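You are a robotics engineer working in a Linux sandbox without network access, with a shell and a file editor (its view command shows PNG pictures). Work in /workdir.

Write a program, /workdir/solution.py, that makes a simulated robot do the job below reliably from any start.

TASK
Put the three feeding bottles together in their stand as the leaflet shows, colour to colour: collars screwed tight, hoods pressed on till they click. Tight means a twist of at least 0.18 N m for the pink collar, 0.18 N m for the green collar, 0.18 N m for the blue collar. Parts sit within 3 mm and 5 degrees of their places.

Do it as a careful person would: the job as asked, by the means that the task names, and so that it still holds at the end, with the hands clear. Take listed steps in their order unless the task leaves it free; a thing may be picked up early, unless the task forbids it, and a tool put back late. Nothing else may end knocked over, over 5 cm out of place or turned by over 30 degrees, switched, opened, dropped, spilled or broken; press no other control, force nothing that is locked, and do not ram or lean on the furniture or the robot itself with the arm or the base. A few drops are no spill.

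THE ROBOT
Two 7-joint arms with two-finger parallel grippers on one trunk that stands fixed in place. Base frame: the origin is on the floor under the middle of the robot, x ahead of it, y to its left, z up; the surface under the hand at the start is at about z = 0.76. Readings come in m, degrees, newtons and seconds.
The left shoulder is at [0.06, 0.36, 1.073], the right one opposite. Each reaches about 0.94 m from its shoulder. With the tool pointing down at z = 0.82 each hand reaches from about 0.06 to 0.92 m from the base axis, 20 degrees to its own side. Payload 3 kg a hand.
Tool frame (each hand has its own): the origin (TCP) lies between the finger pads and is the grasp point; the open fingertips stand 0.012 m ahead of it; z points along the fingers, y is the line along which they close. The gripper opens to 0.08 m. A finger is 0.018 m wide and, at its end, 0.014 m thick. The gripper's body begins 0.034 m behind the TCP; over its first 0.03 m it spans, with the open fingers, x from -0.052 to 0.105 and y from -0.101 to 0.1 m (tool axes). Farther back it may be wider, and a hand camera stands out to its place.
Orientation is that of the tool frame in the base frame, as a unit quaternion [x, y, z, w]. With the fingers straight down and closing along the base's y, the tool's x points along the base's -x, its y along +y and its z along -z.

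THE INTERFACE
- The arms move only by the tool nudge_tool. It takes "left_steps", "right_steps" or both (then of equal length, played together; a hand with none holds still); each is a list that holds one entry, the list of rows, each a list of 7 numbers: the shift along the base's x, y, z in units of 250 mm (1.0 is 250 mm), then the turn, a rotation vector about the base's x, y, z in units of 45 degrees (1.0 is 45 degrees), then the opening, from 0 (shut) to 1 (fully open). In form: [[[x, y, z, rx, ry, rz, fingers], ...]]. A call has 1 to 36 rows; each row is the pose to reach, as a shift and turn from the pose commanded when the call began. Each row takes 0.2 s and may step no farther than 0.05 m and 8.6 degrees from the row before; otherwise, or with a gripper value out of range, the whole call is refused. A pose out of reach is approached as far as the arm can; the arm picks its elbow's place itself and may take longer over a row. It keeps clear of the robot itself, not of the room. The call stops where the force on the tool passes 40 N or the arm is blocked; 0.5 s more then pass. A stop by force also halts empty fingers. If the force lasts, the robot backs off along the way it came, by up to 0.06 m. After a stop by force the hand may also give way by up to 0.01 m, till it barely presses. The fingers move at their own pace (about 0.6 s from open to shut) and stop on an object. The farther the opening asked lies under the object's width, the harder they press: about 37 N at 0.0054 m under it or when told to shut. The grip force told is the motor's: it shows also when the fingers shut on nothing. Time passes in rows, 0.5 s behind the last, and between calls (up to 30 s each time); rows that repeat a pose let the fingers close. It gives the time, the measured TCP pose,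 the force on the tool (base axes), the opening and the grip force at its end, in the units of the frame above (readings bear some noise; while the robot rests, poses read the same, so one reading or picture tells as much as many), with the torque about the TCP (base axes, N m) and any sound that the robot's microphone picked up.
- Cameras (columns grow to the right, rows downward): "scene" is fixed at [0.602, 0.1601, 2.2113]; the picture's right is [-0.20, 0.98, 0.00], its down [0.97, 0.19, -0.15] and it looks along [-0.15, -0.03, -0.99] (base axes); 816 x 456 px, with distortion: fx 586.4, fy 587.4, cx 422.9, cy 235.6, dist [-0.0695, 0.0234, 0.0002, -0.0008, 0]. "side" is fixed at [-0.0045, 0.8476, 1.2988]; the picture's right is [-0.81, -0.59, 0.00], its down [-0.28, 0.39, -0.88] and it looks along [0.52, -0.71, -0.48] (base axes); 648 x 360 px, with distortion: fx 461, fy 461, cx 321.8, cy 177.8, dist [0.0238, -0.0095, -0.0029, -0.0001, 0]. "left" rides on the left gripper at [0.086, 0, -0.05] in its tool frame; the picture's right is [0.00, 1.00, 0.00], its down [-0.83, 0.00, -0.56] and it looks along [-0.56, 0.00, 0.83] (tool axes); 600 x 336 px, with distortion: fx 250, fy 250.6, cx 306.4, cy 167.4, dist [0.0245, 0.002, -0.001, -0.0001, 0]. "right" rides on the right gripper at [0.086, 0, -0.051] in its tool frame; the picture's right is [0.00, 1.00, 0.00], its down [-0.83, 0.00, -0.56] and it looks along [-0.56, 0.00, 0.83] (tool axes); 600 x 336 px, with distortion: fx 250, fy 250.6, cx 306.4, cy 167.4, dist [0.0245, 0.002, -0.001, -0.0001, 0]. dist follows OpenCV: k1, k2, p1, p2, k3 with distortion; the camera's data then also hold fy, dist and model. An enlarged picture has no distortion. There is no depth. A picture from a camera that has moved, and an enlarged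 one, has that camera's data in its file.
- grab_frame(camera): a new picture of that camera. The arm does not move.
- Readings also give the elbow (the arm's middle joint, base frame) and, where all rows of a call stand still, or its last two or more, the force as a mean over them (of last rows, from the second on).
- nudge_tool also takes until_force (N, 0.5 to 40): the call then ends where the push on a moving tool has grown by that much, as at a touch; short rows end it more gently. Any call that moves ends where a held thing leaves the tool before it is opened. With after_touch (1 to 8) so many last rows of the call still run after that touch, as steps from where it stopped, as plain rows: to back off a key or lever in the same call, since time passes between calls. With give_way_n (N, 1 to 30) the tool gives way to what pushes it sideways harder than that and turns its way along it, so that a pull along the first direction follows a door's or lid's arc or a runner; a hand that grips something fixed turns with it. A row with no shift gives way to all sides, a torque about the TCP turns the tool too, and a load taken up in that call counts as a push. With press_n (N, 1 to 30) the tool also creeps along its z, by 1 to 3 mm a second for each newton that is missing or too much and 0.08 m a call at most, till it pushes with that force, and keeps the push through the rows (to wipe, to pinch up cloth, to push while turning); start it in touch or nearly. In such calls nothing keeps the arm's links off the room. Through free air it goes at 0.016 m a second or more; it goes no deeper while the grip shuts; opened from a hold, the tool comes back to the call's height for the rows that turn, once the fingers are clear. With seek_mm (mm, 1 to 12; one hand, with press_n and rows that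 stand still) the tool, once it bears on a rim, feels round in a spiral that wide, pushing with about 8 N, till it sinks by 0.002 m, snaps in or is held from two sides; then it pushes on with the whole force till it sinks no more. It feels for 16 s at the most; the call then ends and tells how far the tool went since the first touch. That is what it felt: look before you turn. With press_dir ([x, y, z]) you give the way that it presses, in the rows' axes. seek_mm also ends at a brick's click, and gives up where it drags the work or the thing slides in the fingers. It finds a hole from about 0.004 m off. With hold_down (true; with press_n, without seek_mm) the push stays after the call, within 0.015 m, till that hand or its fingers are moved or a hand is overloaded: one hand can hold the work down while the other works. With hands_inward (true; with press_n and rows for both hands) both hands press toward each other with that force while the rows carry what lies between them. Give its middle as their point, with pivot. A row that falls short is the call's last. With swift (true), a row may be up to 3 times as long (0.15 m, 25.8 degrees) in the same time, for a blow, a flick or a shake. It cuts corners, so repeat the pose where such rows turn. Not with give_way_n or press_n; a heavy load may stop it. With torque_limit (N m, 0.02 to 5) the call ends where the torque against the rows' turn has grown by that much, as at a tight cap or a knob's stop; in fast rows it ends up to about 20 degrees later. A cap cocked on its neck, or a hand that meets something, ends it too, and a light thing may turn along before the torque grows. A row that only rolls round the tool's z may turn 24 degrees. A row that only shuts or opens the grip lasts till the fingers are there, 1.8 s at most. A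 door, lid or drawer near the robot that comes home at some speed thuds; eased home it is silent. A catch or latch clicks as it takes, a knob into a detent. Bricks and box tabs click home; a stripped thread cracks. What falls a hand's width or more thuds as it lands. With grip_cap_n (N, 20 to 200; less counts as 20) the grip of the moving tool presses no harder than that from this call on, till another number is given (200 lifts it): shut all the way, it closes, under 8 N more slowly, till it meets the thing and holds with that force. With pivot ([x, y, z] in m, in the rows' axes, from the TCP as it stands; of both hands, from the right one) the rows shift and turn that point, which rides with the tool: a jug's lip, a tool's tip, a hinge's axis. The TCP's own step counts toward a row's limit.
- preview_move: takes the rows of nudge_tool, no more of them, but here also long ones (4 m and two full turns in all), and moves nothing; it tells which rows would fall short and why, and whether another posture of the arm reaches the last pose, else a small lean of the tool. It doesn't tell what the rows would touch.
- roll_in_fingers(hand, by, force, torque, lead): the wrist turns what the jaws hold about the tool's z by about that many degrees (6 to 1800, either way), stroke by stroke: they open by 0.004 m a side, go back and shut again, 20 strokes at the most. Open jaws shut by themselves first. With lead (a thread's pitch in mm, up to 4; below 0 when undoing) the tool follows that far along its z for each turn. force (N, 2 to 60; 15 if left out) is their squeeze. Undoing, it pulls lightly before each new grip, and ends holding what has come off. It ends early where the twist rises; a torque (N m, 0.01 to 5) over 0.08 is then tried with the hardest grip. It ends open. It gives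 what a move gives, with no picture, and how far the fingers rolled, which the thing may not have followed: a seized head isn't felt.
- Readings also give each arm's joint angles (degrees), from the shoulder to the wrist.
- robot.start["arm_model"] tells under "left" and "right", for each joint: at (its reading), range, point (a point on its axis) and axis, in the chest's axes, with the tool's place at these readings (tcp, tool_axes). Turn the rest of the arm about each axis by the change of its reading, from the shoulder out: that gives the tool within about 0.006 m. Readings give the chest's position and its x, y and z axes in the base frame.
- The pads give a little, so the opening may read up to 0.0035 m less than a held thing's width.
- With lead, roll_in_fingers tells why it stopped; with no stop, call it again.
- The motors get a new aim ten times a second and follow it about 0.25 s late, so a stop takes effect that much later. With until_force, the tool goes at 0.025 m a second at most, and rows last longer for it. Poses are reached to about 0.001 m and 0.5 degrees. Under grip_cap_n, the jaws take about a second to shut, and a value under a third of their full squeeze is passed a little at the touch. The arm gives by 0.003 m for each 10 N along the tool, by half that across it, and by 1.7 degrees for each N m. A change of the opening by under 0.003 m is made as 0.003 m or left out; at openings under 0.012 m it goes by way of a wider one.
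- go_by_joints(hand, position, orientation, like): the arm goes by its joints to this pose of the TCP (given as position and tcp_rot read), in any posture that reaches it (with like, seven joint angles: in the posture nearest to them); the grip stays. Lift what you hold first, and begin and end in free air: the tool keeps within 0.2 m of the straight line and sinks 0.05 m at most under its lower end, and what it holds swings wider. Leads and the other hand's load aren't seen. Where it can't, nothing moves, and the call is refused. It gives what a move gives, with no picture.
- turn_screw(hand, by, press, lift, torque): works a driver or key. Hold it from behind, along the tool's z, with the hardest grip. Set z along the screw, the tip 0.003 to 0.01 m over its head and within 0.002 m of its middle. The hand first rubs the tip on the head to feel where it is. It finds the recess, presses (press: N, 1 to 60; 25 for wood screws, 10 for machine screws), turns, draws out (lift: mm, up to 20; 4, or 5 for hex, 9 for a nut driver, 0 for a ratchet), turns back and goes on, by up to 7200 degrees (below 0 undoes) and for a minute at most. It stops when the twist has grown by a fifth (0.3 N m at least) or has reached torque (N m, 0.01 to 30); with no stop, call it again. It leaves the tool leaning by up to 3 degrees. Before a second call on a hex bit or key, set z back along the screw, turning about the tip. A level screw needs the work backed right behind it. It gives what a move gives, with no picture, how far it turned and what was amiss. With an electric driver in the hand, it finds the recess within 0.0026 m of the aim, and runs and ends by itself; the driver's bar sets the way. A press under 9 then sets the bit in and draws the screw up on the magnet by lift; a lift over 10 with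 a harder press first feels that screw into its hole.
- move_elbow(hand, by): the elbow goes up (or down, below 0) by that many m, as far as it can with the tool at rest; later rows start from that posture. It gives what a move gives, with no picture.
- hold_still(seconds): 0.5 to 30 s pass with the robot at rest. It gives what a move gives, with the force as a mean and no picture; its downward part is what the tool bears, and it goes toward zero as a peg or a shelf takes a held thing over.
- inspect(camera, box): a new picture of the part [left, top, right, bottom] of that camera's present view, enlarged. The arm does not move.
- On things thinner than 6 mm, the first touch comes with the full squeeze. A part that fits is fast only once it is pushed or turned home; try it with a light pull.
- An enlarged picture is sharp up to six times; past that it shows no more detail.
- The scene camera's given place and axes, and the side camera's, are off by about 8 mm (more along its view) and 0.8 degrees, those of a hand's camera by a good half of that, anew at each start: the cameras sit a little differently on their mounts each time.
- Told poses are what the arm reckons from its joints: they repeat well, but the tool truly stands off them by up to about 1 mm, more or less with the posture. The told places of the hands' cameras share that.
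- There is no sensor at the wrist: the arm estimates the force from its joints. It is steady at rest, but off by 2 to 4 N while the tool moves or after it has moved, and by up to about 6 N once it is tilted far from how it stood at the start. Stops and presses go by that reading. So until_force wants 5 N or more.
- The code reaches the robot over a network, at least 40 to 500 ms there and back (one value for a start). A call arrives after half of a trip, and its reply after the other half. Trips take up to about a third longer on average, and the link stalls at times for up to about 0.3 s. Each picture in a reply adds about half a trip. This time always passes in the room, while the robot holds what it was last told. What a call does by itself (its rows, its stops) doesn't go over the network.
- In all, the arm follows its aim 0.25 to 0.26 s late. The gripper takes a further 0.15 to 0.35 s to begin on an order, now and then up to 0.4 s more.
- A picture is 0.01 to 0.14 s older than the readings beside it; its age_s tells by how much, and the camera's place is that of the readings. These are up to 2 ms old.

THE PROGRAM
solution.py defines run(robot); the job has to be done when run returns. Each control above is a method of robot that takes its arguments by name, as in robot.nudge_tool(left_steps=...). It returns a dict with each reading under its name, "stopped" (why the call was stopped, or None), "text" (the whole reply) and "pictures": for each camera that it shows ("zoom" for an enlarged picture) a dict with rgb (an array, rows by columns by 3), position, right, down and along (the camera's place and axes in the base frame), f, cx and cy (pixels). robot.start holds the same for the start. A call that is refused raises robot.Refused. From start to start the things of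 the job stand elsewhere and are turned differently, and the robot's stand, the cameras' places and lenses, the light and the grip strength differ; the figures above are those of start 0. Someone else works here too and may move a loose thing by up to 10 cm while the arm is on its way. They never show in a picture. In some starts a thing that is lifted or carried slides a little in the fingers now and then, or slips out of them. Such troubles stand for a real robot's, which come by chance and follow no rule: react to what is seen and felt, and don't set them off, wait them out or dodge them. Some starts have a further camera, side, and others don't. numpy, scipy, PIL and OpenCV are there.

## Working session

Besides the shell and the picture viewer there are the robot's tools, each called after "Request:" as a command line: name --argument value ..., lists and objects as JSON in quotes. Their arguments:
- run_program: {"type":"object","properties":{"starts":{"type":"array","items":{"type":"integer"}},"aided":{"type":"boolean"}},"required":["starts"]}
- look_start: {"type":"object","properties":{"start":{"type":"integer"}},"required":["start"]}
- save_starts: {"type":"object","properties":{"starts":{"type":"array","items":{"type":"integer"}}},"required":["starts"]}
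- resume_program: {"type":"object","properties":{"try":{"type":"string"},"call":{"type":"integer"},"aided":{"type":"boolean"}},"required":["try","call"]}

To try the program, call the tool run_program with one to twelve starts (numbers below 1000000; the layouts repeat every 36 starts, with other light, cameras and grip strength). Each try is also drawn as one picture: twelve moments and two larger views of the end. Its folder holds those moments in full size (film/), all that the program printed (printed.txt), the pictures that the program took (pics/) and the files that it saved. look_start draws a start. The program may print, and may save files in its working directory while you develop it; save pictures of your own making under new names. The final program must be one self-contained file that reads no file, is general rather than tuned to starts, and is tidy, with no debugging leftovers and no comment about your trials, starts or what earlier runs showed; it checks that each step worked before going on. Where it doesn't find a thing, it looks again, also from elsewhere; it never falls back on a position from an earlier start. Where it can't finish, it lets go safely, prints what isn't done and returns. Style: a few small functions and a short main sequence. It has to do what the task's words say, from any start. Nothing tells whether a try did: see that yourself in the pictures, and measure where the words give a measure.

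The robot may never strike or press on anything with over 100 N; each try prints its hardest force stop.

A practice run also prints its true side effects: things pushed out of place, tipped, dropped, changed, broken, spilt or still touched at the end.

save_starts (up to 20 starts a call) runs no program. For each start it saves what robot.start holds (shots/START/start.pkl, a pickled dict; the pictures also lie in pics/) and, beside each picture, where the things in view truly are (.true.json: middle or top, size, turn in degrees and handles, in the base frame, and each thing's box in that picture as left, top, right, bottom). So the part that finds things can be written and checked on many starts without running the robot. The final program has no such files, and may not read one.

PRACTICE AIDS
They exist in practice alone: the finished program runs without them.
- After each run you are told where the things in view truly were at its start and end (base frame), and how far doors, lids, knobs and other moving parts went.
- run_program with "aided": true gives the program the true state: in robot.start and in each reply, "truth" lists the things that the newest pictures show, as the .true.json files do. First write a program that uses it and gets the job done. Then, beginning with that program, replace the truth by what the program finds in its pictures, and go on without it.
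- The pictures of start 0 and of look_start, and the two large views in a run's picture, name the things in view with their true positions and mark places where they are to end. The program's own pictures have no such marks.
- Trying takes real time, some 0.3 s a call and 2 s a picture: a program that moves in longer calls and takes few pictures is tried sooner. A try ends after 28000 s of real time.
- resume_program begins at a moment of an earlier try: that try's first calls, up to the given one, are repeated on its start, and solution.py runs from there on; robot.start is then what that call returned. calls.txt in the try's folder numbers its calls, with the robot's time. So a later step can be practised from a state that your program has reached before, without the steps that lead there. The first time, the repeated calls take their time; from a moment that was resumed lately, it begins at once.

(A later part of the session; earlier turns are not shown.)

Request:
run_program --starts '[1008,1009,1010,1011,1012,1013,1014,1015,1016,1017,1018,1019]'

```text
start 1008: the program ran to its end; ended at 1427 s after 859 calls; force stops 0; side effects: none; picture: runs/036_start1008/film.png
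truly, at the start (base frame, m): bottle stand middle [0.559, 0.127, 0.776], turned -82.0 degrees; pink feeding bottle middle [0.473, 0.332, 0.817], turned 20.0 degrees; vent tube middle [0.515, 0.51, 0.775], turned -39.0 degrees; teat middle [0.42, -0.057, 0.782], turned 159.0 degrees; green feeding bottle middle [0.429, 0.214, 0.817], turned -25.0 degrees; vent tube middle [0.34, 0.366, 0.768], turned -126.0 degrees; teat middle [0.386, -0.186, 0.782], turned 40.0 degrees; blue feeding bottle middle [0.418, 0.554, 0.817], turned 87.0 degrees; vent tube middle [0.581, 0.341, 0.771], turned 146.0 degrees; teat middle [0.517, -0.048, 0.782], turned 172.0 degrees; pink collar middle [0.703, -0.19, 0.769], turned 179.0 degrees; pink hood middle [0.401, -0.301, 0.785], turned 138.0 degrees; green collar middle [0.494, -0.148, 0.769], turned -9.0 degrees; green hood middle [0.656, -0.273, 0.785], turned 33.0 degrees; blue collar middle [0.407, 0.092, 0.769], turned -75.0 degrees; blue hood middle [0.578, -0.136, 0.785], turned -48.0 degrees
truly, at the end (base frame, m): bottle stand middle [0.559, 0.127, 0.776], turned -82.0 degrees; pink feeding bottle middle [0.546, 0.211, 0.827], turned -4.0 degrees; vent tube middle [0.547, 0.21, 0.836], turned -91.0 degrees; teat middle [0.57, 0.042, 0.904], turned 155.0 degrees; green feeding bottle middle [0.559, 0.127, 0.827], turned 10.0 degrees; vent tube middle [0.571, 0.042, 0.836], turned 111.0 degrees; teat middle [0.559, 0.126, 0.904], turned 90.0 degrees; blue feeding bottle middle [0.571, 0.042, 0.827], turned 28.0 degrees; vent tube middle [0.559, 0.126, 0.836], turned -38.0 degrees; teat middle [0.546, 0.211, 0.904], turned -162.0 degrees; pink collar middle [0.546, 0.211, 0.883], turned -74.0 degrees; pink hood middle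 [0.546, 0.211, 0.91], turned -101.0 degrees; green collar middle [0.559, 0.127, 0.883], turned 100.0 degrees; green hood middle [0.559, 0.127, 0.91], turned 80.0 degrees; blue collar middle [0.571, 0.042, 0.883], turned 29.0 degrees; blue hood middle [0.571, 0.042, 0.91], turned -33.0 degrees
DROP pink bottle [0.53 0.23 0.89]
Trouble: DROP pink bottle.
Trouble: something on the table has moved.
DROP tube [0.48 0.23 0.88]
Trouble: DROP tube.
DROP teat [ 0.52 -0.04  0.91]
Trouble: DROP teat.
DROP blue collar [0.47 0.03 0.9 ]
Trouble: DROP blue collar.
DROP green collar [0.51 0.09 0.91]
Trouble: DROP green collar.
The blue collar is tight at 0.45 N m.
The green collar is tight at 0.67 N m.
The pink collar is tight at 0.70 N m.
DROP blue hood [ 0.53 -0.01  0.99]
Trouble: DROP blue hood.
real 2686 sim 1426.8

start 1009: the program ran to its end; ended at 1401 s after 771 calls; force stops 0; side effects: none; picture: runs/036_start1009/film.png
truly, at the start (base frame, m): bottle stand middle [0.563, 0.183, 0.776], turned -103.0 degrees; pink feeding bottle middle [0.448, 0.146, 0.817], turned 1.0 degrees; vent tube middle [0.396, 0.527, 0.771], turned 127.0 degrees; teat middle [0.459, -0.12, 0.782], turned -98.0 degrees; green feeding bottle middle [0.688, 0.489, 0.817], turned 128.0 degrees; vent tube middle [0.513, 0.573, 0.775], turned 31.0 degrees; teat middle [0.361, 0.172, 0.782], turned 155.0 degrees; blue feeding bottle middle [0.591, 0.378, 0.817], turned -34.0 degrees; vent tube middle [0.405, 0.255, 0.771], turned 70.0 degrees; teat middle [0.39, 0.052, 0.782], turned 168.0 degrees; pink collar middle [0.546, -0.12, 0.769], turned -36.0 degrees; pink hood middle [0.387, -0.208, 0.785], turned -92.0 degrees; green collar middle [0.493, -0.023, 0.769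], turned -45.0 degrees; green hood middle [0.687, -0.125, 0.785], turned -28.0 degrees; blue collar middle [0.568, -0.336, 0.769], turned 109.0 degrees; blue hood middle [0.523, -0.221, 0.785], turned 105.0 degrees
truly, at the end (base frame, m): bottle stand middle [0.564, 0.182, 0.776], turned -103.0 degrees; pink feeding bottle middle [0.582, 0.265, 0.827], turned -1.0 degrees; vent tube middle [0.565, 0.182, 0.836], turned -160.0 degrees; teat middle [0.459, -0.12, 0.782], turned -98.0 degrees; green feeding bottle middle [0.565, 0.182, 0.827], turned -55.0 degrees; vent tube middle [0.604, 0.141, 0.776], turned -97.0 degrees; teat middle [0.545, 0.099, 0.904], turned 140.0 degrees; blue feeding bottle middle [0.544, 0.099, 0.827], turned -61.0 degrees; vent tube middle [0.545, 0.099, 0.836], turned -151.0 degrees; teat middle [0.565, 0.183, 0.904], turned 17.0 degrees; pink collar middle [0.546, -0.12, 0.769], turned -36.0 degrees; pink hood middle [0.387, -0.208, 0.785], turned -92.0 degrees; green collar middle [0.565, 0.182, 0.883], turned -107.0 degrees; green hood middle [0.565, 0.182, 0.91], turned -21.0 degrees; blue collar middle [0.544, 0.099, 0.883], turned -120.0 degrees; blue hood middle [0.544, 0.099, 0.91], turned 108.0 degrees
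Trouble: the green bottle slipped out of the fingers.
DROP green bottle [0.56 0.18 0.88]
Trouble: DROP green bottle.
DROP tube [0.57 0.13 1.03]
Trouble: DROP tube.
Trouble: the tube slipped out of the fingers.
Trouble: no hand can get at the tube.
Trouble: no hand can get at the tube.
Trouble: no hand can get at the tube.
Trouble: no hand can get at the tube.
Trouble: no hand can get at the tube.
Trouble: no hand can get at the tube.
Trouble: the teat slipped out of the fingers.
Trouble: the blue collar is not seen where it was.
DROP green collar [0.56 0.18 0.97]
Trouble: DROP green collar.
The blue collar is tight at 0.60 N m.
The green collar is tight at 0.76 N m.
DROP blue hood [0.49 0.02 0.86]
Trouble: DROP blue hood.
Not done: the pink bottle lacks its vent tube and all that comes after.
real 2501 sim 1400.4

start 1010: the program ran to its end; ended at 1439 s after 860 calls; force stops 0; side effects: none; picture: runs/036_start1010/film.png
truly, at the start (base frame, m): bottle stand middle [0.566, 0.144, 0.776], turned -86.0 degrees; pink feeding bottle middle [0.524, 0.37, 0.817], turned -110.0 degrees; vent tube middle [0.541, 0.593, 0.771], turned 100.0 degrees; teat middle [0.496, -0.135, 0.782], turned 123.0 degrees; green feeding bottle middle [0.441, 0.233, 0.817], turned 35.0 degrees; vent tube middle [0.663, 0.166, 0.771], turned 1.0 degrees; teat middle [0.455, -0.225, 0.782], turned 37.0 degrees; blue feeding bottle middle [0.444, 0.573, 0.817], turned 82.0 degrees; vent tube middle [0.714, 0.473, 0.771], turned 154.0 degrees; teat middle [0.628, -0.192, 0.782], turned -7.0 degrees; pink collar middle [0.72, -0.17, 0.769], turned -78.0 degrees; pink hood middle [0.483, -0.041, 0.785], turned -155.0 degrees; green collar middle [0.447, 0.131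, 0.769], turned -55.0 degrees; green hood middle [0.496, -0.33, 0.785], turned -135.0 degrees; blue collar middle [0.611, -0.315, 0.769], turned 88.0 degrees; blue hood middle [0.641, -0.077, 0.785], turned -63.0 degrees
truly, at the end (base frame, m): bottle stand middle [0.566, 0.144, 0.776], turned -86.0 degrees; pink feeding bottle middle [0.56, 0.229, 0.827], turned -132.0 degrees; vent tube middle [0.566, 0.143, 0.836], turned 90.0 degrees; teat middle [0.572, 0.057, 0.904], turned 143.0 degrees; green feeding bottle middle [0.567, 0.143, 0.827], turned 29.0 degrees; vent tube middle [0.573, 0.058, 0.836], turned -135.0 degrees; teat middle [0.56, 0.229, 0.904], turned 41.0 degrees; blue feeding bottle middle [0.572, 0.058, 0.827], turned 74.0 degrees; vent tube middle [0.56, 0.229, 0.836], turned -75.0 degrees; teat middle [0.566, 0.143, 0.904], turned 15.0 degrees; pink collar middle [0.56, 0.229, 0.883], turned 19.0 degrees; pink hood middle [0.56, 0.229, 0.91], turned -115.0 degrees; green collar middle [0.567, 0.143, 0.883], turned 16.0 degrees; green hood middle [0.567, 0.143, 0.91], turned -85.0 degrees; blue collar middle [0.572, 0.058, 0.883], turned 173.0 degrees; blue hood middle [0.572, 0.058, 0.91], turned -94.0 degrees
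DROP blue bottle [0.57 0.06 0.89]
Trouble: DROP blue bottle.
DROP tube [0.55 0.1  0.92]
Trouble: DROP tube.
Trouble: the teat is not seen where it was.
DROP teat [ 0.55 -0.05  0.81]
Trouble: DROP teat.
DROP blue collar [ 0.56 -0.07  0.84]
Trouble: DROP blue collar.
DROP pink collar [ 0.57 -0.11  0.8 ]
Trouble: DROP pink collar.
The blue collar is tight at 0.73 N m.
The green collar is tight at 0.40 N m.
The pink collar is tight at 0.57 N m.
DROP blue hood [0.62 0.02 0.97]
Trouble: DROP blue hood.
Trouble: the green hood slipped out of the fingers.
real 2886 sim 1438.7

start 1011: the program ran to its end; ended at 1347 s after 797 calls; force stops 1, the hardest at 40 N; side effects: wh fb vent pink on the floor; picture: runs/036_start1011/film.png
truly, at the start (base frame, m): bottle stand middle [0.464, 0.157, 0.776], turned -99.0 degrees; pink feeding bottle middle [0.658, 0.135, 0.817], turned -97.0 degrees; vent tube middle [0.691, 0.586, 0.779], turned -77.0 degrees; teat middle [0.696, -0.178, 0.782], turned 172.0 degrees; green feeding bottle middle [0.637, 0.422, 0.817], turned 155.0 degrees; vent tube middle [0.496, 0.49, 0.775], turned 147.0 degrees; teat middle [0.435, -0.158, 0.782], turned -91.0 degrees; blue feeding bottle middle [0.502, 0.36, 0.817], turned -95.0 degrees; vent tube middle [0.675, 0.305, 0.771], turned -11.0 degrees; teat middle [0.591, 0.125, 0.782], turned 177.0 degrees; pink collar middle [0.662, -0.068, 0.769], turned -142.0 degrees; pink hood middle [0.576, -0.326, 0.785], turned -172.0 degrees; green collar middle [0.65, 0.023, 0.769], turned -155.0 degrees; green hood middle [0.448, -0.085, 0.785], turned 11.0 degrees; blue collar middle [0.691, -0.27, 0.769], turned -84.0 degrees; blue hood middle [0.472, -0.259, 0.785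], turned -34.0 degrees
truly, at the end (base frame, m): bottle stand middle [0.465, 0.156, 0.776], turned -99.0 degrees; pink feeding bottle middle [0.479, 0.239, 0.827], turned -96.0 degrees; vent tube middle [0.326, -0.18, 0.011], turned -2.0 degrees; teat middle [0.451, 0.071, 0.904], turned -166.0 degrees; green feeding bottle middle [0.464, 0.156, 0.827], turned 122.0 degrees; vent tube middle [0.451, 0.071, 0.836], turned -83.0 degrees; teat middle [0.563, 0.022, 0.782], turned -91.0 degrees; blue feeding bottle middle [0.452, 0.072, 0.827], turned -144.0 degrees; vent tube middle [0.464, 0.157, 0.836], turned -128.0 degrees; teat middle [0.464, 0.156, 0.904], turned -173.0 degrees; pink collar middle [0.662, -0.068, 0.769], turned -142.0 degrees; pink hood middle [0.576, -0.326, 0.785], turned -172.0 degrees; green collar middle [0.464, 0.156, 0.883], turned -56.0 degrees; green hood middle [0.464, 0.156, 0.91], turned -5.0 degrees; blue collar middle [0.452, 0.072, 0.883], turned 46.0 degrees; blue hood middle [0.452, 0.072, 0.91], turned -21.0 degrees
DROP pink bottle [0.48 0.24 0.88]
Trouble: DROP pink bottle.
DROP tube [0.43 0.24 0.92]
Trouble: DROP tube.
Trouble: no tube for the pink bottle is to be seen.
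Trouble: no tube for the pink bottle is to be seen.
Trouble: no tube for the pink bottle is to be seen.
Trouble: no tube for the pink bottle is to be seen.
Trouble: no tube for the pink bottle is to be seen.
DROP teat [0.57 0.07 0.85]
Trouble: DROP teat.
DROP blue collar [ 0.5  -0.    0.84]
Trouble: DROP blue collar.
DROP green collar [0.59 0.13 0.91]
Trouble: DROP green collar.
The blue collar is tight at 0.38 N m.
The green collar is tight at 0.52 N m.
DROP blue hood [ 0.56 -0.03  0.85]
Trouble: DROP blue hood.
Not done: the pink bottle lacks its vent tube and all that comes after.
real 2337 sim 1347.4

start 1012: the program ran to its end; ended at 1755 s after 867 calls; force stops 0; side effects: none; picture: runs/036_start1012/film.png
truly, at the start (base frame, m): bottle stand middle [0.475, 0.125, 0.776], turned 83.0 degrees; pink feeding bottle middle [0.538, 0.397, 0.817], turned -168.0 degrees; vent tube middle [0.751, 0.41, 0.771], turned -100.0 degrees; teat middle [0.543, -0.341, 0.782], turned -168.0 degrees; green feeding bottle middle [0.416, 0.32, 0.817], turned -20.0 degrees; vent tube middle [0.614, 0.2, 0.771], turned -96.0 degrees; teat middle [0.595, -0.135, 0.782], turned -160.0 degrees; blue feeding bottle middle [0.441, 0.403, 0.817], turned 176.0 degrees; vent tube middle [0.615, 0.352, 0.771], turned -3.0 degrees; teat middle [0.373, 0.012, 0.782], turned -136.0 degrees; pink collar middle [0.379, -0.087, 0.769], turned 92.0 degrees; pink hood middle [0.744, -0.297, 0.785], turned 157.0 degrees; green collar middle [0.738, -0.143, 0.769], turned -89.0 degrees; green hood middle [0.452, -0.07, 0.785], turned 2.0 degrees; blue collar middle [0.49, -0.161, 0.769], turned -176.0 degrees; blue hood middle [0.609, 0.04, 0.785], turned -42.0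 degrees
truly, at the end (base frame, m): bottle stand middle [0.475, 0.125, 0.776], turned 83.0 degrees; pink feeding bottle middle [0.464, 0.041, 0.827], turned 143.0 degrees; vent tube middle [0.465, 0.041, 0.836], turned 169.0 degrees; teat middle [0.485, 0.21, 0.904], turned -119.0 degrees; green feeding bottle middle [0.474, 0.124, 0.827], turned -52.0 degrees; vent tube middle [0.485, 0.21, 0.836], turned -81.0 degrees; teat middle [0.474, 0.123, 0.904], turned -138.0 degrees; blue feeding bottle middle [0.485, 0.21, 0.827], turned 145.0 degrees; vent tube middle [0.474, 0.124, 0.836], turned -125.0 degrees; teat middle [0.465, 0.04, 0.904], turned -122.0 degrees; pink collar middle [0.379, -0.087, 0.769], turned 92.0 degrees; pink hood middle [0.744, -0.297, 0.785], turned 157.0 degrees; green collar middle [0.474, 0.124, 0.883], turned -163.0 degrees; green hood middle [0.474, 0.124, 0.91], turned -85.0 degrees; blue collar middle [0.485, 0.21, 0.883], turned -54.0 degrees; blue hood middle [0.485, 0.21, 0.91], turned -13.0 degrees
DROP blue bottle [0.49 0.21 0.88]
Trouble: DROP blue bottle.
DROP tube [0.57 0.28 0.92]
Trouble: DROP tube.
DROP teat [0.46 0.04 0.94]
Trouble: DROP teat.
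Trouble: no tube for the pink bottle is to be seen.
Trouble: no tube for the pink bottle is to be seen.
Trouble: no tube for the pink bottle is to be seen.
Trouble: no tube for the pink bottle is to be seen.
Trouble: no tube for the pink bottle is to be seen.
DROP blue collar [ 0.6  -0.02  0.84]
Trouble: DROP blue collar.
Trouble: something on the table has moved.
Trouble: the green collar slipped out of the fingers.
The blue collar is tight at 0.64 N m.
The green collar is tight at 0.47 N m.
DROP green hood [0.59 0.02 0.93]
Trouble: DROP green hood.
Not done: the pink bottle lacks its vent tube and all that comes after.
real 2871 sim 1754.6

start 1013: the program ran to its end; ended at 2633 s after 1338 calls; force stops 0; side effects: none; picture: runs/036_start1013/film.png
truly, at the start (base frame, m): bottle stand middle [0.485, 0.15, 0.776], turned -90.0 degrees; pink feeding bottle middle [0.538, 0.401, 0.817], turned 104.0 degrees; vent tube middle [0.334, 0.472, 0.771], turned -163.0 degrees; teat middle [0.366, 0.115, 0.782], turned 102.0 degrees; green feeding bottle middle [0.435, 0.348, 0.817], turned 130.0 degrees; vent tube middle [0.345, 0.342, 0.771], turned -10.0 degrees; teat middle [0.352, 0.012, 0.782], turned -89.0 degrees; blue feeding bottle middle [0.325, 0.196, 0.817], turned -56.0 degrees; vent tube middle [0.626, 0.501, 0.771], turned 73.0 degrees; teat middle [0.574, 0.134, 0.782], turned -127.0 degrees; pink collar middle [0.537, -0.166, 0.769], turned -151.0 degrees; pink hood middle [0.601, -0.34, 0.785], turned 23.0 degrees; green collar middle [0.496, -0.287, 0.769], turned -102.0 degrees; green hood middle [0.562, -0.077, 0.785], turned 86.0 degrees; blue collar middle [0.416, -0.14, 0.769], turned 177.0 degrees; blue hood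 middle [0.692, -0.15, 0.785], turned 98.0 degrees
truly, at the end (base frame, m): bottle stand middle [0.485, 0.15, 0.776], turned -90.0 degrees; pink feeding bottle middle [0.485, 0.234, 0.827], turned 74.0 degrees; vent tube middle [0.485, 0.234, 0.836], turned 95.0 degrees; green feeding bottle middle [0.486, 0.149, 0.827], turned 128.0 degrees; vent tube middle [0.486, 0.067, 0.836], turned 87.0 degrees; teat middle [0.486, 0.066, 0.904], turned -88.0 degrees; blue feeding bottle middle [0.485, 0.066, 0.827], turned -88.0 degrees; vent tube middle [0.486, 0.149, 0.836], turned -143.0 degrees; teat middle [0.486, 0.149, 0.904], turned -131.0 degrees; pink collar middle [0.485, 0.234, 0.883], turned -54.0 degrees; pink hood middle [0.485, 0.234, 0.91], turned 73.0 degrees; green collar middle [0.486, 0.149, 0.883], turned -11.0 degrees; green hood middle [0.486, 0.149, 0.91], turned 100.0 degrees; blue collar middle [0.495, 0.003, 0.776], turned -179.0 degrees; blue hood middle [0.339, 0.08, 0.785], turned 119.0 degrees; drying rack middle [0.455, 0.49, 0.78], turned -90.0 degrees
DROP green bottle [0.4  0.17 0.85]
Trouble: DROP green bottle.
Trouble: the tube does not stay put in the fingers.
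Trouble: the tube is not seen where it was.
Trouble: the tube does not stay put in the fingers.
DROP tube [0.47 0.1  0.98]
Trouble: DROP tube.
Trouble: the tube is not seen where it was.
Trouble: the tube does not sit right over the green ring.
Trouble: the tube slipped out of the fingers.
DROP teat [0.4  0.2  0.85]
Trouble: DROP teat.
DROP blue collar [0.49 0.01 0.91]
Trouble: DROP blue collar.
Trouble: no hand can get at the blue collar.
Trouble: something on the table has moved.
Trouble: the blue bottle does not go home.
DROP pink collar [ 0.42 -0.02  0.84]
Trouble: DROP pink collar.
Trouble: something on the table has moved.
Trouble: the fingers get no hold on the blue collar.
Trouble: the fingers get no hold on the blue collar.
Trouble: the fingers get no hold on the blue collar.
Trouble: the fingers get no hold on the blue collar.
Trouble: the fingers get no hold on the blue collar.
Trouble: the fingers get no hold on the blue collar.
The green collar is tight at 0.37 N m.
The pink collar is tight at 0.60 N m.
DROP pink hood [ 0.58 -0.    0.82]
Trouble: DROP pink hood.
Not done: the blue bottle lacks its screwed-down collar and all that comes after.
real 4355 sim 2632.2

start 1014: the program ran to its end; ended at 1801 s after 1037 calls; force stops 0; side effects: none; picture: runs/036_start1014/film.png
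truly, at the start (base frame, m): bottle stand middle [0.573, 0.19, 0.776], turned -111.0 degrees; pink feeding bottle middle [0.436, 0.159, 0.817], turned -16.0 degrees; vent tube middle [0.633, 0.562, 0.775], turned -23.0 degrees; teat middle [0.63, 0.003, 0.782], turned 180.0 degrees; green feeding bottle middle [0.824, 0.439, 0.817], turned -178.0 degrees; vent tube middle [0.422, 0.429, 0.771], turned 180.0 degrees; teat middle [0.432, -0.14, 0.782], turned 102.0 degrees; blue feeding bottle middle [0.424, 0.326, 0.817], turned 95.0 degrees; vent tube middle [0.534, 0.476, 0.776], turned -176.0 degrees; teat middle [0.467, -0.037, 0.782], turned 47.0 degrees; pink collar middle [0.724, -0.227, 0.769], turned -162.0 degrees; pink hood middle [0.543, -0.048, 0.785], turned 178.0 degrees; green collar middle [0.634, -0.238, 0.769], turned -118.0 degrees; green hood middle [0.454, -0.336, 0.785], turned -47.0 degrees; blue collar middle [0.758, -0.118, 0.769], turned -83.0 degrees; blue hood middle [0.588, -0.132, 0.785], turned 11.0 degrees
truly, at the end (base frame, m): bottle stand middle [0.574, 0.191, 0.776], turned -112.0 degrees; pink feeding bottle middle [0.605, 0.271, 0.827], turned -2.0 degrees; vent tube middle [0.574, 0.191, 0.836], turned -146.0 degrees; teat middle [0.543, 0.111, 0.904], turned -175.0 degrees; green feeding bottle middle [0.574, 0.19, 0.827], turned -61.0 degrees; vent tube middle [0.605, 0.271, 0.836], turned -36.0 degrees; teat middle [0.605, 0.271, 0.904], turned -97.0 degrees; blue feeding bottle middle [0.543, 0.111, 0.827], turned 70.0 degrees; vent tube middle [0.543, 0.111, 0.836], turned -156.0 degrees; teat middle [0.574, 0.191, 0.904], turned 52.0 degrees; pink collar middle [0.605, 0.271, 0.883], turned -65.0 degrees; pink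 hood middle [0.605, 0.271, 0.91], turned 88.0 degrees; green collar middle [0.574, 0.19, 0.883], turned 12.0 degrees; green hood middle [0.574, 0.19, 0.91], turned 1.0 degrees; blue collar middle [0.543, 0.111, 0.883], turned 39.0 degrees; blue hood middle [0.543, 0.111, 0.91], turned 38.0 degrees
DROP green bottle [0.57 0.19 0.89]
Trouble: DROP green bottle.
DROP tube [0.61 0.27 0.98]
Trouble: DROP tube.
DROP teat [0.49 0.17 0.93]
Trouble: DROP teat.
Trouble: the teat cannot be held as the pink bottle needs it.
Trouble: the teat does not go home.
Trouble: something on the table has moved.
DROP green collar [0.57 0.01 0.84]
Trouble: DROP green collar.
DROP pink collar [0.66 0.06 0.91]
Trouble: DROP pink collar.
The blue collar is tight at 0.68 N m.
The green collar is tight at 0.35 N m.
The pink collar is tight at 0.41 N m.
DROP pink hood [0.65 0.12 0.97]
Trouble: DROP pink hood.
Trouble: the pink hood does not sit right over the pink ring.
real 3220 sim 1800.8

start 1015: the program ran to its end; ended at 2693 s after 1341 calls; force stops 2, the hardest at 40 N; side effects: none; picture: runs/036_start1015/film.png
truly, at the start (base frame, m): bottle stand middle [0.523, 0.2, 0.776], turned -90.0 degrees; pink feeding bottle middle [0.354, 0.127, 0.817], turned 170.0 degrees; vent tube middle [0.485, 0.378, 0.771], turned -83.0 degrees; teat middle [0.379, -0.205, 0.782], turned 116.0 degrees; green feeding bottle middle [0.422, 0.628, 0.817], turned -23.0 degrees; vent tube middle [0.549, 0.617, 0.771], turned -103.0 degrees; teat middle [0.43, 0.082, 0.782], turned -88.0 degrees; blue feeding bottle middle [0.382, 0.219, 0.817], turned 123.0 degrees; vent tube middle [0.699, 0.474, 0.771], turned -157.0 degrees; teat middle [0.465, -0.22, 0.782], turned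 -112.0 degrees; pink collar middle [0.497, -0.116, 0.769], turned -93.0 degrees; pink hood middle [0.636, -0.334, 0.785], turned 47.0 degrees; green collar middle [0.359, -0.129, 0.769], turned 114.0 degrees; green hood middle [0.597, -0.206, 0.785], turned 174.0 degrees; blue collar middle [0.332, -0.013, 0.769], turned -89.0 degrees; blue hood middle [0.395, -0.322, 0.785], turned -67.0 degrees
truly, at the end (base frame, m): bottle stand middle [0.522, 0.201, 0.776], turned -89.0 degrees; pink feeding bottle middle [0.521, 0.286, 0.827], turned -162.0 degrees; vent tube middle [0.521, 0.286, 0.836], turned -9.0 degrees; teat middle [0.521, 0.286, 0.904], turned -85.0 degrees; green feeding bottle middle [0.523, 0.2, 0.827], turned -63.0 degrees; vent tube middle [0.523, 0.2, 0.836], turned -86.0 degrees; teat middle [0.523, 0.2, 0.904], turned -115.0 degrees; blue feeding bottle middle [0.356, -0.305, 0.817], turned 152.0 degrees; vent tube middle [0.357, -0.306, 0.826], turned 45.0 degrees; teat middle [0.356, -0.306, 0.894], turned 17.0 degrees; pink collar middle [0.521, 0.286, 0.883], turned 10.0 degrees; pink hood middle [0.636, -0.334, 0.785], turned 47.0 degrees; green collar middle [0.523, 0.2, 0.883], turned 123.0 degrees; green hood middle [0.597, -0.206, 0.785], turned 174.0 degrees; blue collar middle [0.356, -0.305, 0.873], turned 109.0 degrees; blue hood middle [0.356, -0.305, 0.9], turned -36.0 degrees
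DROP blue bottle [0.49 0.14 0.89]
Trouble: DROP blue bottle.
DROP tube [0.55 0.55 0.8 ]
Trouble: DROP tube.
DROP teat [0.44 0.17 0.89]
Trouble: DROP teat.
DROP blue collar [0.52 0.12 0.97]
Trouble: DROP blue collar.
DROP pink collar [0.51 0.01 0.88]
Trouble: DROP pink collar.
Trouble: the pink collar is not seen where it was.
Trouble: the part slipped out of the fingers.
The blue collar is tight at 0.55 N m.
The green collar is tight at 0.52 N m.
The pink collar is tight at 0.38 N m.
DROP blue hood [0.52 0.12 0.99]
Trouble: DROP blue hood.
Trouble: no tube for the blue bottle is to be seen.
Trouble: the arm fell short of its aim.
Trouble: the arm fell short of its aim.
Trouble: something on the table has moved.
Trouble: something on the table has moved.
Trouble: something on the table has moved.
Trouble: the arm fell short of its aim.
Trouble: something on the table has moved.
Trouble: the arm fell short of its aim.
Trouble: something on the table has moved.
Trouble: something on the table has moved.
Trouble: something on the table has moved.
Trouble: something on the table has moved.
Trouble: there is no room to put the blue bottle down.
Trouble: there is no room to put the blue bottle down.
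Trouble: there is no room to put the blue bottle down.
Trouble: there is no room to put the blue bottle down.
Trouble: there is no room to put the blue bottle down.
Trouble: there is no room to put the blue bottle down.
Trouble: there is no room to put the blue bottle down.
Trouble: there is no room to put the blue bottle down.
Trouble: there is no room to put the blue bottle down.
Not done: the pink bottle lacks its hood and all that comes after.
Not done: the green bottle lacks its hood and all that comes after.
Not done: the blue bottle lacks its place in its ring and all that comes after.
real 6532 sim 2692.9

start 1016: the program ran to its end; ended at 1426 s after 788 calls; force stops 0; side effects: none; picture: runs/036_start1016/film.png
truly, at the start (base frame, m): bottle stand middle [0.656, 0.104, 0.776], turned -94.0 degrees; pink feeding bottle middle [0.623, 0.311, 0.817], turned 178.0 degrees; vent tube middle [0.507, 0.167, 0.771], turned 108.0 degrees; teat middle [0.533, 0.059, 0.782], turned 37.0 degrees; green feeding bottle middle [0.702, 0.333, 0.817], turned -80.0 degrees; vent tube middle [0.835, 0.486, 0.771], turned -50.0 degrees; teat middle [0.499, -0.399, 0.782], turned 147.0 degrees; blue feeding bottle middle [0.494, 0.265, 0.817], turned 52.0 degrees; vent tube middle [0.587, 0.538, 0.771], turned 54.0 degrees; teat middle [0.785, -0.118, 0.782], turned -82.0 degrees; pink collar middle [0.518, -0.043, 0.769], turned -78.0 degrees; pink hood middle [0.604, -0.121, 0.785], turned 169.0 degrees; green collar middle [0.51, -0.216, 0.769], turned 54.0 degrees; green hood middle [0.619, -0.341, 0.785], turned 12.0 degrees; blue collar middle [0.717, -0.252, 0.769], turned -149.0 degrees; blue hood middle [0.687, -0.103, 0.785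], turned -11.0 degrees
truly, at the end (base frame, m): bottle stand middle [0.656, 0.104, 0.776], turned -94.0 degrees; pink feeding bottle middle [0.663, 0.189, 0.827], turned 158.0 degrees; vent tube middle [0.651, 0.018, 0.836], turned 119.0 degrees; teat middle [0.657, 0.103, 0.904], turned 39.0 degrees; green feeding bottle middle [0.657, 0.103, 0.827], turned -121.0 degrees; vent tube middle [0.662, 0.189, 0.836], turned 108.0 degrees; teat middle [0.662, 0.189, 0.904], turned 5.0 degrees; blue feeding bottle middle [0.65, 0.018, 0.827], turned 37.0 degrees; vent tube middle [0.657, 0.103, 0.836], turned -60.0 degrees; teat middle [0.65, 0.018, 0.904], turned -78.0 degrees; pink collar middle [0.663, 0.189, 0.883], turned 16.0 degrees; pink hood middle [0.663, 0.189, 0.91], turned -163.0 degrees; green collar middle [0.657, 0.103, 0.883], turned 165.0 degrees; green hood middle [0.657, 0.103, 0.91], turned 42.0 degrees; blue collar middle [0.717, -0.252, 0.769], turned -149.0 degrees; blue hood middle [0.687, -0.103, 0.785], turned -11.0 degrees
DROP blue bottle [0.57 0.24 0.89]
Trouble: DROP blue bottle.
DROP tube [0.57 0.15 0.84]
Trouble: DROP tube.
DROP teat [0.65 0.02 0.94]
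Trouble: DROP teat.
Trouble: no tube for the blue bottle is to be seen.
Trouble: no tube for the blue bottle is to be seen.
Trouble: no tube for the blue bottle is to be seen.
Trouble: no tube for the blue bottle is to be seen.
Trouble: no tube for the blue bottle is to be seen.
Trouble: no tube for the blue bottle is to be seen.
DROP green collar [0.56 0.02 0.88]
Trouble: DROP green collar.
The green collar is tight at 0.76 N m.
The pink collar is tight at 0.55 N m.
Not done: the blue bottle lacks its vent tube and all that comes after.
real 2445 sim 1425.6

start 1017: the program did not end by itself; ended at 77 s after 42 calls; force stops 0; side effects: none; picture: runs/036_start1017/film.png
truly, at the start (base frame, m): bottle stand middle [0.512, 0.167, 0.776], turned 94.0 degrees; pink feeding bottle middle [0.356, 0.353, 0.817], turned -47.0 degrees; vent tube middle [0.371, 0.469, 0.775], turned -84.0 degrees; teat middle [0.541, -0.036, 0.782], turned -114.0 degrees; green feeding bottle middle [0.651, 0.48, 0.817], turned 26.0 degrees; vent tube middle [0.473, 0.384, 0.771], turned -29.0 degrees; teat middle [0.436, -0.241, 0.782], turned -146.0 degrees; blue feeding bottle middle [0.378, 0.26, 0.817], turned 15.0 degrees; vent tube middle [0.51, 0.424, 0.771], turned -128.0 degrees; teat middle [0.409, 0.102, 0.782], turned 59.0 degrees; pink collar middle [0.753, -0.171, 0.769], turned 100.0 degrees; pink hood middle [0.336, -0.129, 0.785], turned -158.0 degrees; green collar middle [0.376, -0.037, 0.769], turned 28.0 degrees; green hood middle [0.333, -0.254, 0.785], turned 51.0 degrees; blue collar middle [0.563, -0.163, 0.769], turned 7.0 degrees; blue hood middle [0.666, -0.292, 0.785], turned 29.0 degrees
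truly, at the end (base frame, m): bottle stand middle [0.552, 0.205, 0.776], turned 91.0 degrees; pink feeding bottle middle [0.356, 0.353, 0.817], turned -47.0 degrees; vent tube middle [0.371, 0.469, 0.775], turned -84.0 degrees; teat middle [0.541, -0.036, 0.782], turned -114.0 degrees; green feeding bottle middle [0.651, 0.48, 0.817], turned 26.0 degrees; vent tube middle [0.473, 0.384, 0.771], turned -29.0 degrees; teat middle [0.436, -0.241, 0.782], turned -146.0 degrees; blue feeding bottle middle [0.378, 0.26, 0.817], turned 15.0 degrees; vent tube middle [0.51, 0.424, 0.771], turned -128.0 degrees; teat middle [0.409, 0.102, 0.782], turned 59.0 degrees; pink collar middle [0.753, -0.171, 0.769], turned 100.0 degrees; pink hood middle [0.336, -0.129, 0.785], turned -158.0 degrees; green collar middle [0.376, -0.037, 0.769], turned 28.0 degrees; green hood middle [0.333, -0.254, 0.785], turned 51.0 degrees; blue collar middle [0.563, -0.163, 0.769], turned 7.0 degrees; blue hood middle [0.666, -0.292, 0.785], turned 29.0 degrees
Trouble: the looks at the stand do not agree.

start 1018: the program ran to its end; ended at 1420 s after 785 calls; force stops 0; side effects: wh fb vent pink on the floor; picture: runs/036_start1018/film.png
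truly, at the start (base frame, m): bottle stand middle [0.512, 0.05, 0.776], turned -172.0 degrees; pink feeding bottle middle [0.45, 0.159, 0.817], turned -166.0 degrees; vent tube middle [0.569, 0.504, 0.771], turned 115.0 degrees; teat middle [0.387, -0.07, 0.782], turned 134.0 degrees; green feeding bottle middle [0.556, 0.23, 0.817], turned -72.0 degrees; vent tube middle [0.721, 0.333, 0.771], turned 124.0 degrees; teat middle [0.574, -0.084, 0.782], turned -162.0 degrees; blue feeding bottle middle [0.419, 0.297, 0.817], turned -21.0 degrees; vent tube middle [0.38, 0.502, 0.771], turned 85.0 degrees; teat middle [0.442, -0.319, 0.782], turned 92.0 degrees; pink collar middle [0.49, -0.41, 0.769], turned -54.0 degrees; pink hood middle [0.464, -0.134, 0.785], turned 93.0 degrees; green collar middle [0.498, -0.222, 0.769], turned 30.0 degrees; green hood middle [0.385, -0.435, 0.785], turned -1.0 degrees; blue collar middle [0.591, -0.36, 0.769], turned -55.0 degrees; blue hood middle [0.598, -0.208, 0.785], turned -43.0 degrees
truly, at the end (base frame, m): bottle stand middle [0.512, 0.05, 0.776], turned -172.0 degrees; pink feeding bottle middle [0.595, 0.061, 0.827], turned 179.0 degrees; vent tube middle [0.026, -0.548, 0.011], turned -41.0 degrees; teat middle [0.511, 0.048, 0.904], turned 127.0 degrees; green feeding bottle middle [0.511, 0.049, 0.827], turned 35.0 degrees; vent tube middle [0.511, 0.049, 0.836], turned -153.0 degrees; teat middle [0.427, 0.037, 0.904], turned -148.0 degrees; blue feeding bottle middle [0.427, 0.038, 0.827], turned -49.0 degrees; vent tube middle [0.428, 0.037, 0.836], turned -162.0 degrees; teat middle [0.442, -0.319, 0.782], turned 92.0 degrees; pink collar middle [0.49, -0.41, 0.769], turned -54.0 degrees; pink hood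 middle [0.464, -0.134, 0.785], turned 93.0 degrees; green collar middle [0.511, 0.049, 0.883], turned 173.0 degrees; green hood middle [0.511, 0.049, 0.91], turned -22.0 degrees; blue collar middle [0.427, 0.038, 0.883], turned 82.0 degrees; blue hood middle [0.427, 0.038, 0.91], turned -17.0 degrees
DROP green bottle [0.53 0.1  0.89]
Trouble: DROP green bottle.
DROP tube [0.38 0.02 1.03]
Trouble: DROP tube.
Trouble: no tube for the pink bottle is to be seen.
Trouble: no tube for the pink bottle is to be seen.
Trouble: no tube for the pink bottle is to be seen.
Trouble: no tube for the pink bottle is to be seen.
Trouble: no tube for the pink bottle is to be seen.
Trouble: no tube for the pink bottle is to be seen.
DROP teat [ 0.5  -0.06  0.81]
Trouble: DROP teat.
DROP blue collar [ 0.56 -0.29  0.8 ]
Trouble: DROP blue collar.
The blue collar is tight at 0.47 N m.
The green collar is tight at 0.60 N m.
Trouble: the green hood is not seen where it was.
DROP green hood [ 0.54 -0.09  0.86]
Trouble: DROP green hood.
Not done: the pink bottle lacks its vent tube and all that comes after.
real 2362 sim 1419.8

start 1019: the program ran to its end; ended at 2642 s after 1243 calls; force stops 0; side effects: wh fb bottle blue on the floor; wh fb vent blue on the floor; wh fb teat blue on the floor; wh fb collar blue on the floor; wh fb hood blue on the floor; picture: runs/036_start1019/film.png
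truly, at the start (base frame, m): bottle stand middle [0.438, 0.159, 0.776], turned 92.0 degrees; pink feeding bottle middle [0.445, 0.361, 0.817], turned 166.0 degrees; vent tube middle [0.603, 0.61, 0.771], turned -82.0 degrees; teat middle [0.327, 0.057, 0.782], turned 140.0 degrees; green feeding bottle middle [0.598, 0.442, 0.817], turned 68.0 degrees; vent tube middle [0.315, 0.334, 0.771], turned -166.0 degrees; teat middle [0.327, 0.216, 0.782], turned 154.0 degrees; blue feeding bottle middle [0.33, 0.131, 0.817], turned -170.0 degrees; vent tube middle [0.4, 0.611, 0.771], turned -178.0 degrees; teat middle [0.453, -0.082, 0.782], turned -1.0 degrees; pink collar middle [0.328, -0.037, 0.769], turned -23.0 degrees; pink hood middle [0.402, -0.167, 0.785], turned 86.0 degrees; green collar middle [0.29, -0.279, 0.769], turned -153.0 degrees; green hood middle [0.634, -0.169, 0.785], turned 19.0 degrees; blue collar middle [0.498, -0.289, 0.769], turned 8.0 degrees; blue hood middle [0.389, -0.253, 0.785], turned -53.0 degrees
truly, at the end (base frame, m): bottle stand middle [0.438, 0.159, 0.776], turned 92.0 degrees; pink feeding bottle middle [0.443, 0.074, 0.827], turned 128.0 degrees; vent tube middle [0.325, 0.326, 0.787], turned -177.0 degrees; teat middle [0.321, 0.394, 0.787], turned -176.0 degrees; green feeding bottle middle [0.325, 0.317, 0.787], turned -177.0 degrees; vent tube middle [0.442, 0.075, 0.836], turned -66.0 degrees; teat middle [0.442, 0.075, 0.904], turned 127.0 degrees; blue feeding bottle middle [0.204, 0.214, 0.027], turned 2.0 degrees; vent tube middle [0.204, 0.223, 0.027], turned -178.0 degrees; teat middle [0.202, 0.291, 0.026], turned -178.0 degrees; pink collar middle [0.443, 0.074, 0.883], turned 60.0 degrees; pink hood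 middle [0.306, -0.176, 0.785], turned 82.0 degrees; green collar middle [0.322, 0.373, 0.787], turned 3.0 degrees; green hood middle [0.32, 0.4, 0.787], turned -177.0 degrees; blue collar middle [0.203, 0.271, 0.027], turned 2.0 degrees; blue hood middle [0.202, 0.297, 0.027], turned -178.0 degrees
DROP green bottle [0.44 0.16 0.96]
Trouble: DROP green bottle.
DROP tube [0.41 0.34 0.84]
Trouble: DROP tube.
DROP teat [0.35 0.1  0.85]
Trouble: DROP teat.
DROP blue collar [ 0.43 -0.03  0.9 ]
Trouble: DROP blue collar.
DROP pink collar [0.34 0.04 0.84]
Trouble: DROP pink collar.
The blue collar is tight at 1.00 N m.
The green collar is tight at 0.70 N m.
The pink collar is tight at 0.55 N m.
Trouble: something on the table has moved.
DROP blue hood [ 0.37 -0.04  0.86]
Trouble: DROP blue hood.
Trouble: the green hood does not sit right over the green ring.
Trouble: something on the table has moved.
Trouble: something on the table has moved.
Trouble: something on the table has moved.
Trouble: something on the table has moved.
Trouble: something on the table has moved.
Trouble: it found no way there; nothing moved.
Trouble: it found no way there; nothing moved.
Trouble: it found no way there; nothing moved.
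Trouble: stopped in row 2 (left hand): the arm was blocked (arm near the other arm); the commanded pose is now the measured one.
Trouble: it found no way there; nothing moved.
Trouble: it found no way there; nothing moved.
Trouble: it found no way there; nothing moved.
Trouble: it found no way there; nothing moved.
Trouble: something on the table has moved.
Trouble: no bottle for the blue bottle is to be seen.
Trouble: no bottle for the blue bottle is to be seen.
Trouble: no bottle for the blue bottle is to be seen.
Trouble: no bottle for the blue bottle is to be seen.
Trouble: no bottle for the blue bottle is to be seen.
Trouble: no bottle for the blue bottle is to be seen.
Not done: the pink bottle lacks its hood and all that comes after.
Not done: the green bottle lacks its place in its ring and all that comes after.
Not done: the blue bottle lacks its place in its ring and all that comes after.
real 5593 sim 2642.3
```

```bash
cd /workdir; ls runs/036_start1017; tail -20 runs/036_start1017/printed.txt; tail -12 runs/036_start1017/calls.txt | cut -c1-250; cat ctx.sh; cut -c1-160 v/fkF.txt | grep -v "^[0-9]" | sed 's/ room.*//; s/ x[0-9]* *$//' | sort | uniq -c | sort -rn | head -20; grep -c "^[0-9]" v/fkF.txt
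```

```text
calls.txt
film
film.png
pics
printed.txt
solution.py
Trouble: the looks at the stand do not agree.
31 54.4 s inspect
32 59.1 s go_by_joints
33 59.5 s inspect
34 62.6 s go_by_joints
35 63.0 s inspect
36 66.1 s go_by_joints
37 66.5 s inspect
38 70.2 s go_by_joints
39 72.5 s go_by_joints
40 72.8 s inspect
41 75.9 s go_by_joints
42 76.2 s inspect
ctx () 
{ 
    grep -n "$2" runs/${R:-034}_start$1/trace.txt | sed -n "${5:-1}p" | cut -d: -f1 | { 
        read n;
        sed -n "$((n-$3)),$((n+$4))p" runs/${R:-034}_start$1/trace.txt | sed 's/stopped in row \([0-9]*\).*as was asked/STOP/; s/; the commanded.* q/ q/; s/, /,/g; s/  */ /g' | cut -c1-190
    }
}
     72     if sum(len(view.edges(thing, 2)[0]) for thing in known) < 30:
     36 AttributeError: V object has no attribute edges
     36   File "/tmp/tmp.vO4AJDpeBH/lib.py", line 1468, in add
     36   File "/tmp/tmp.vO4AJDpeBH/lib.py", line 1408, in line_up
     36   File "/tmp/tmp.vO4AJDpeBH/lib.py", line 1387, in note_top
     36   File "/tmp/tmp.vO4AJDpeBH/lib.py", line 1387, in <genexpr>
     36     ~~~~~~~~~~~~~~~~~~~~~~~~~~~~^^^^^^^^^^^^^^^
     36     ~~~~~~~~^^^^^^^^^^^^^^^^^^^^^
     36     ~~~~~~~^^^^^^^^^^^^^^^^^^^^
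     36     note_top(bench, colour, view)
     36     line_up(bench, arm, colour)
     36     bench, job[1])
     36        ~~~^^^^^^^^^^^^^^^^^^^^^^^^^^^^^^^^^^^^^^^^^^^^^^^^^
     36                ^^^^^^^^^^
     36 
      2     l nudge [make_room, take_anyhow, pick, rise, slide]
      2     l nudge [make_room, take_anyhow, pick, glide]
36
```

```bash
cd /workdir && cat runs/036_start1017/calls.txt | awk '{printf "%s:%s ", $1, $4}'; echo; ls runs/036_start1017/pics | tr '\n' ' '; sed -n 60,90p dev_log.py; cat replay.py
```

```text
1:go_by_joints 2:go_by_joints 3:go_by_joints 4:inspect 5:go_by_joints 6:inspect 7:go_by_joints 8:inspect 9:go_by_joints 10:inspect 11:go_by_joints 12:inspect 13:go_by_joints 14:inspect 15:go_by_joints 16:inspect 17:go_by_joints 18:inspect 19:nudge_tool 20:nudge_tool 21:go_by_joints 22:go_by_joints 23:inspect 24:go_by_joints 25:inspect 26:go_by_joints 27:inspect 28:go_by_joints 29:inspect 30:go_by_joints 31:inspect 32:go_by_joints 33:inspect 34:go_by_joints 35:inspect 36:go_by_joints 37:inspect 38:go_by_joints 39:go_by_joints 40:inspect 41:go_by_joints 42:inspect 
000_left.json 000_left.png 000_right.json 000_right.png 000_scene.json 000_scene.png 000_side.json 000_side.png 005_zoom.json 005_zoom.png 007_zoom.json 007_zoom.png 010_zoom.json 010_zoom.png 012_zoom.json 012_zoom.png 015_zoom.json 015_zoom.png 018_zoom.json 018_zoom.png 020_zoom.json 020_zoom.png 023_zoom.json 023_zoom.png 029_zoom.json 029_zoom.png 032_zoom.json 032_zoom.png 034_zoom.json 034_zoom.png 037_zoom.json 037_zoom.png 039_zoom.json 039_zoom.png 042_zoom.json 042_zoom.png 044_zoom.json 044_zoom.png 047_zoom.json 047_zoom.png 051_zoom.json 051_zoom.png 053_zoom.json 053_zoom.png     for a, l in zip(b.arms, s.get('swings', (0, 0))): a.swings = l
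_run = run
def run(robot):
    t0 = time.time()
    try:
        globals().get("dev_run", _run)(robot)
    except Exception:
        print(traceback.format_exc()[-400:])
    finally:
        b = STATE["bench"]
        pickle.dump(dict(log=LOG, things=[_plain(t) for t in b.things()], table=b.table, mounts=[a.mount for a in b.arms], states=STATE.get("states")), open("log.pkl", "wb"))
        open("trace.txt", "w").write("\n".join(TRACE) + "\n")
        print("real", round(time.time() - t0), "sim", b.arms[0].readings["clock"])
from lib import *
import pic, truth, pickle, glob, time, sys, os, re
from PIL import Image
def overlay(view, things, scale=1):
    im = cv2.resize(view.im, None, fx=scale, fy=scale, interpolation=cv2.INTER_CUBIC)
    for t in things:
        p, n = view.outline(t)
        for u in (view.project(p)+.5)*scale-.5:
            if 0<=u[0]<im.shape[1]-1 and 0<=u[1]<im.shape[0]-1: im[int(round(u[1])), int(round(u[0]))] = (255,0,0)
    return im
def load(d, mounts=None, upto=None):
    d = 'runs/'+d; L = pickle.load(open(d+'/log.pkl','rb')); V=[]; wood={}
    for f,e in zip(sorted(glob.glob(d+'/pics/*zoom.png'), key=lambda f:int(os.path.basename(f).split('_')[0])), L['log'][:upto]):
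        c = pic.load(f); h=e['side']; p,R=e['pose']; wood.setdefault(h, wood_chroma(c['rgb']))
        v = View(c, wood[h], np.zeros(6) if mounts is None else L['mounts'][h=='right'])
        v=v.hiding([x@R.T+p for x in hand_shape(e['width'])[:2]+(Thing(**e['load']).pieces() if e['load'] else [])])
        v.h=h; v.im=c['rgb']; v.e=e; v.name=os.path.basename(f)[:-9]; V.append(v)
    return V, L
def sheet(ims, cols, out='v/a.png'):
    ims = list(ims); ims += [np.zeros_like(ims[0])]*(-len(ims)%cols)
    Image.fromarray(np.vstack([np.hstack(ims[k:k+cols]) for k in range(0,len(ims),cols)])).save(out)
def true_things(s, T=None):
    out=[]
    for t in (T or truth.things(s%36)):
        n=t['name']; c=np.array(t['centre'])
        if n=='vent tube' or n=='bottle stand' or 'leaflet' in n: continue
        kind=n.split()[-1]; col='amber' if kind=='teat' else n.split()[0]
        out.append(Thing(kind,col,np.array([c[0],c[1],TABLE]),np.eye(3)))
    return out
def crop(v, t, half=40, scale=4, tint=False, reach=3):
    c=np.int32(v.project(t.middle())); pad=200
    src = v.im if not tint else np.repeat(np.uint8(np.clip(v.tints[t.colour]*100,0,255))[...,None],3,2)
    im=cv2.copyMakeBorder(src,pad,pad,pad,pad,cv2.BORDER_CONSTANT)
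    c=np.clip(c,-pad+half,np.array(v.rgb.shape[1::-1])+pad-half-1)
    im=cv2.resize(im[c[1]+pad-half:c[1]+pad+half,c[0]+pad-half:c[0]+pad+half],None,fx=scale,fy=scale,interpolation=cv2.INTER_CUBIC)
    p,n=v.outline(t)
    def dot(u,col):
        u=(u-c+half+.5)*scale-.5
        if 0<=u[0]<im.shape[1]-1 and 0<=u[1]<im.shape[0]-1: im[int(u[1]):int(u[1])+2,int(u[0]):int(u[0])+2]=col
    for u in v.project(p): dot(u,(255,0,0))
    pts,gaps,_=v.edges(t,reach)
    for q,g in zip(pts,gaps):
        k=np.argmin(np.linalg.norm(p-q,axis=1))
        if np.isfinite(g): dot(v.project(q)+g*n[k],(255,255,0))
    return im
def edgeplot(v, things, scale=2, reach=6):
    im=cv2.resize(v.im,None,fx=scale,fy=scale,interpolation=cv2.INTER_CUBIC)
    def dot(u,col):
        u=(u+.5)*scale-.5
        if 0<=u[0]<im.shape[1]-1 and 0<=u[1]<im.shape[0]-1: im[int(u[1]):int(u[1])+2,int(u[0]):int(u[0])+2]=col
    for t in things:
        p,n=v.outline(t)
        for u in v.project(p): dot(u,(255,0,0))
        pts,gaps,_=v.edges(t,reach)
        for q,g in zip(pts,gaps):
            k=np.argmin(np.linalg.norm(p-q,axis=1))
            if np.isfinite(g): dot(v.project(q)+g*n[k],(255,255,0))
    return im
def things_of(e):
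    s=e['state']; T=[Thing(**t) for t in s['fixtures']+s['loose']+sum(s['stacks'].values(),[])]
    rings=[t for t in T if t.kind=='ring']
    return T+[replace(r,kind='stand',colour='white') for r in rings[1:2]]
def same(v, f=600, size=(300,400), c=(150,60)):
    M=np.array([[f/v.f,0,c[0]-f/v.f*v.centre[0]],[0,f/v.f,c[1]-f/v.f*v.centre[1]]])
    return cv2.warpAffine(v.im,M,size,flags=cv2.INTER_CUBIC)
class _Fake:
    class Refused(Exception): pass
    def __init__(s,n): s.start=truth.start(n%36)
def bench_at(run, i):
    """bench as at look i of a run (other arm: its last logged posture or lookout)"""
    L=pickle.load(open(f'runs/{run}/log.pkl','rb')); e=L['log'][i]; s=e['state']; b=Bench(_Fake(int(run.split('start')[1])))
    T=lambda d: d and Thing(**d)
    b.table=s['table']; b.fixtures=[T(d) for d in s['fixtures']]; b.loose=[T(d) for d in s['loose']]; b.stacks={c:[T(d) for d in v] for c,v in s['stacks'].items()}
    for a in b.arms: a.walls=Room([],b.table)
    for a,m,w,l in zip(b.arms,s['mounts'],s['woods'],s['loads']):
        a.mount,a.wood,a.load=m,w,T(l)
        if a.side==e['side']: put(a,e['q'])
        else: put(a,b.lookout(a,LOOKOUTS[a.side][0]).posture)
    return b
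def put(a,q):
    _,_,p,R=a.chain.forward(np.array(q)[None]); a.readings[a.side+'_joint angles']=np.degrees(q); a.readings[a.side+'_position']=p[0]; a.readings[a.side+'_tcp_rot']=Rotation.from_matrix(R[0]).as_quat()
def explain(b, arm, goal, start=None):
    other=b.other(arm); room=b.room(); path=np.linspace(arm.posture() if start is None else start,goal.posture,24)
    print('q',np.degrees(path[[0,-1]]).round().astype(int).tolist())
    print('room',(room.margin(arm,path,arm.width(),arm.load)*1000).round().astype(int).tolist())
    print('balls',((room.gap(balls(arm,path)[:,:8],.1)-BALL).min(0)*1000).round().astype(int).tolist())
    print('other',(apart(balls(arm,path),balls(other,other.posture()[None]))*1000).round().astype(int).tolist())
def bench_call(run, call):
    """bench as after a call, with both arms' logged postures"""
    L=pickle.load(open(f'runs/{run}/log.pkl','rb')); S=L['states']; s=pickle.loads(S[max(k for k in S if k<=call)]); b=Bench(_Fake(int(run.split('start')[1])))
    T=lambda d: d and Thing(**d)
    b.table=s['table']; b.fixtures=[T(d) for d in s['fixtures']]; b.loose=[T(d) for d in s['loose']]; b.stacks={c:[T(d) for d in v] for c,v in s['stacks'].items()}
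    for a in b.arms: a.walls=Room([],b.table)
    for a,m,w,l,g in zip(b.arms,s['mounts'],s['woods'],s['loads'],s.get('swings',(0,0))): a.mount,a.wood,a.load,a.swings=m,w,T(l),g
    for l in open(f'runs/{run}/trace.txt'):
        m=re.match(r' *(\d+) +\S+ +([lr]) .* w (\S+) .*q (\[.*\])',l)
        if m and int(m[1])<=call:
            a=b.arms[m[2]=='r']; put(a,np.radians(eval(m[4]))); a.readings[a.side+'_gripper_width']=float(m[3])
    return b
```

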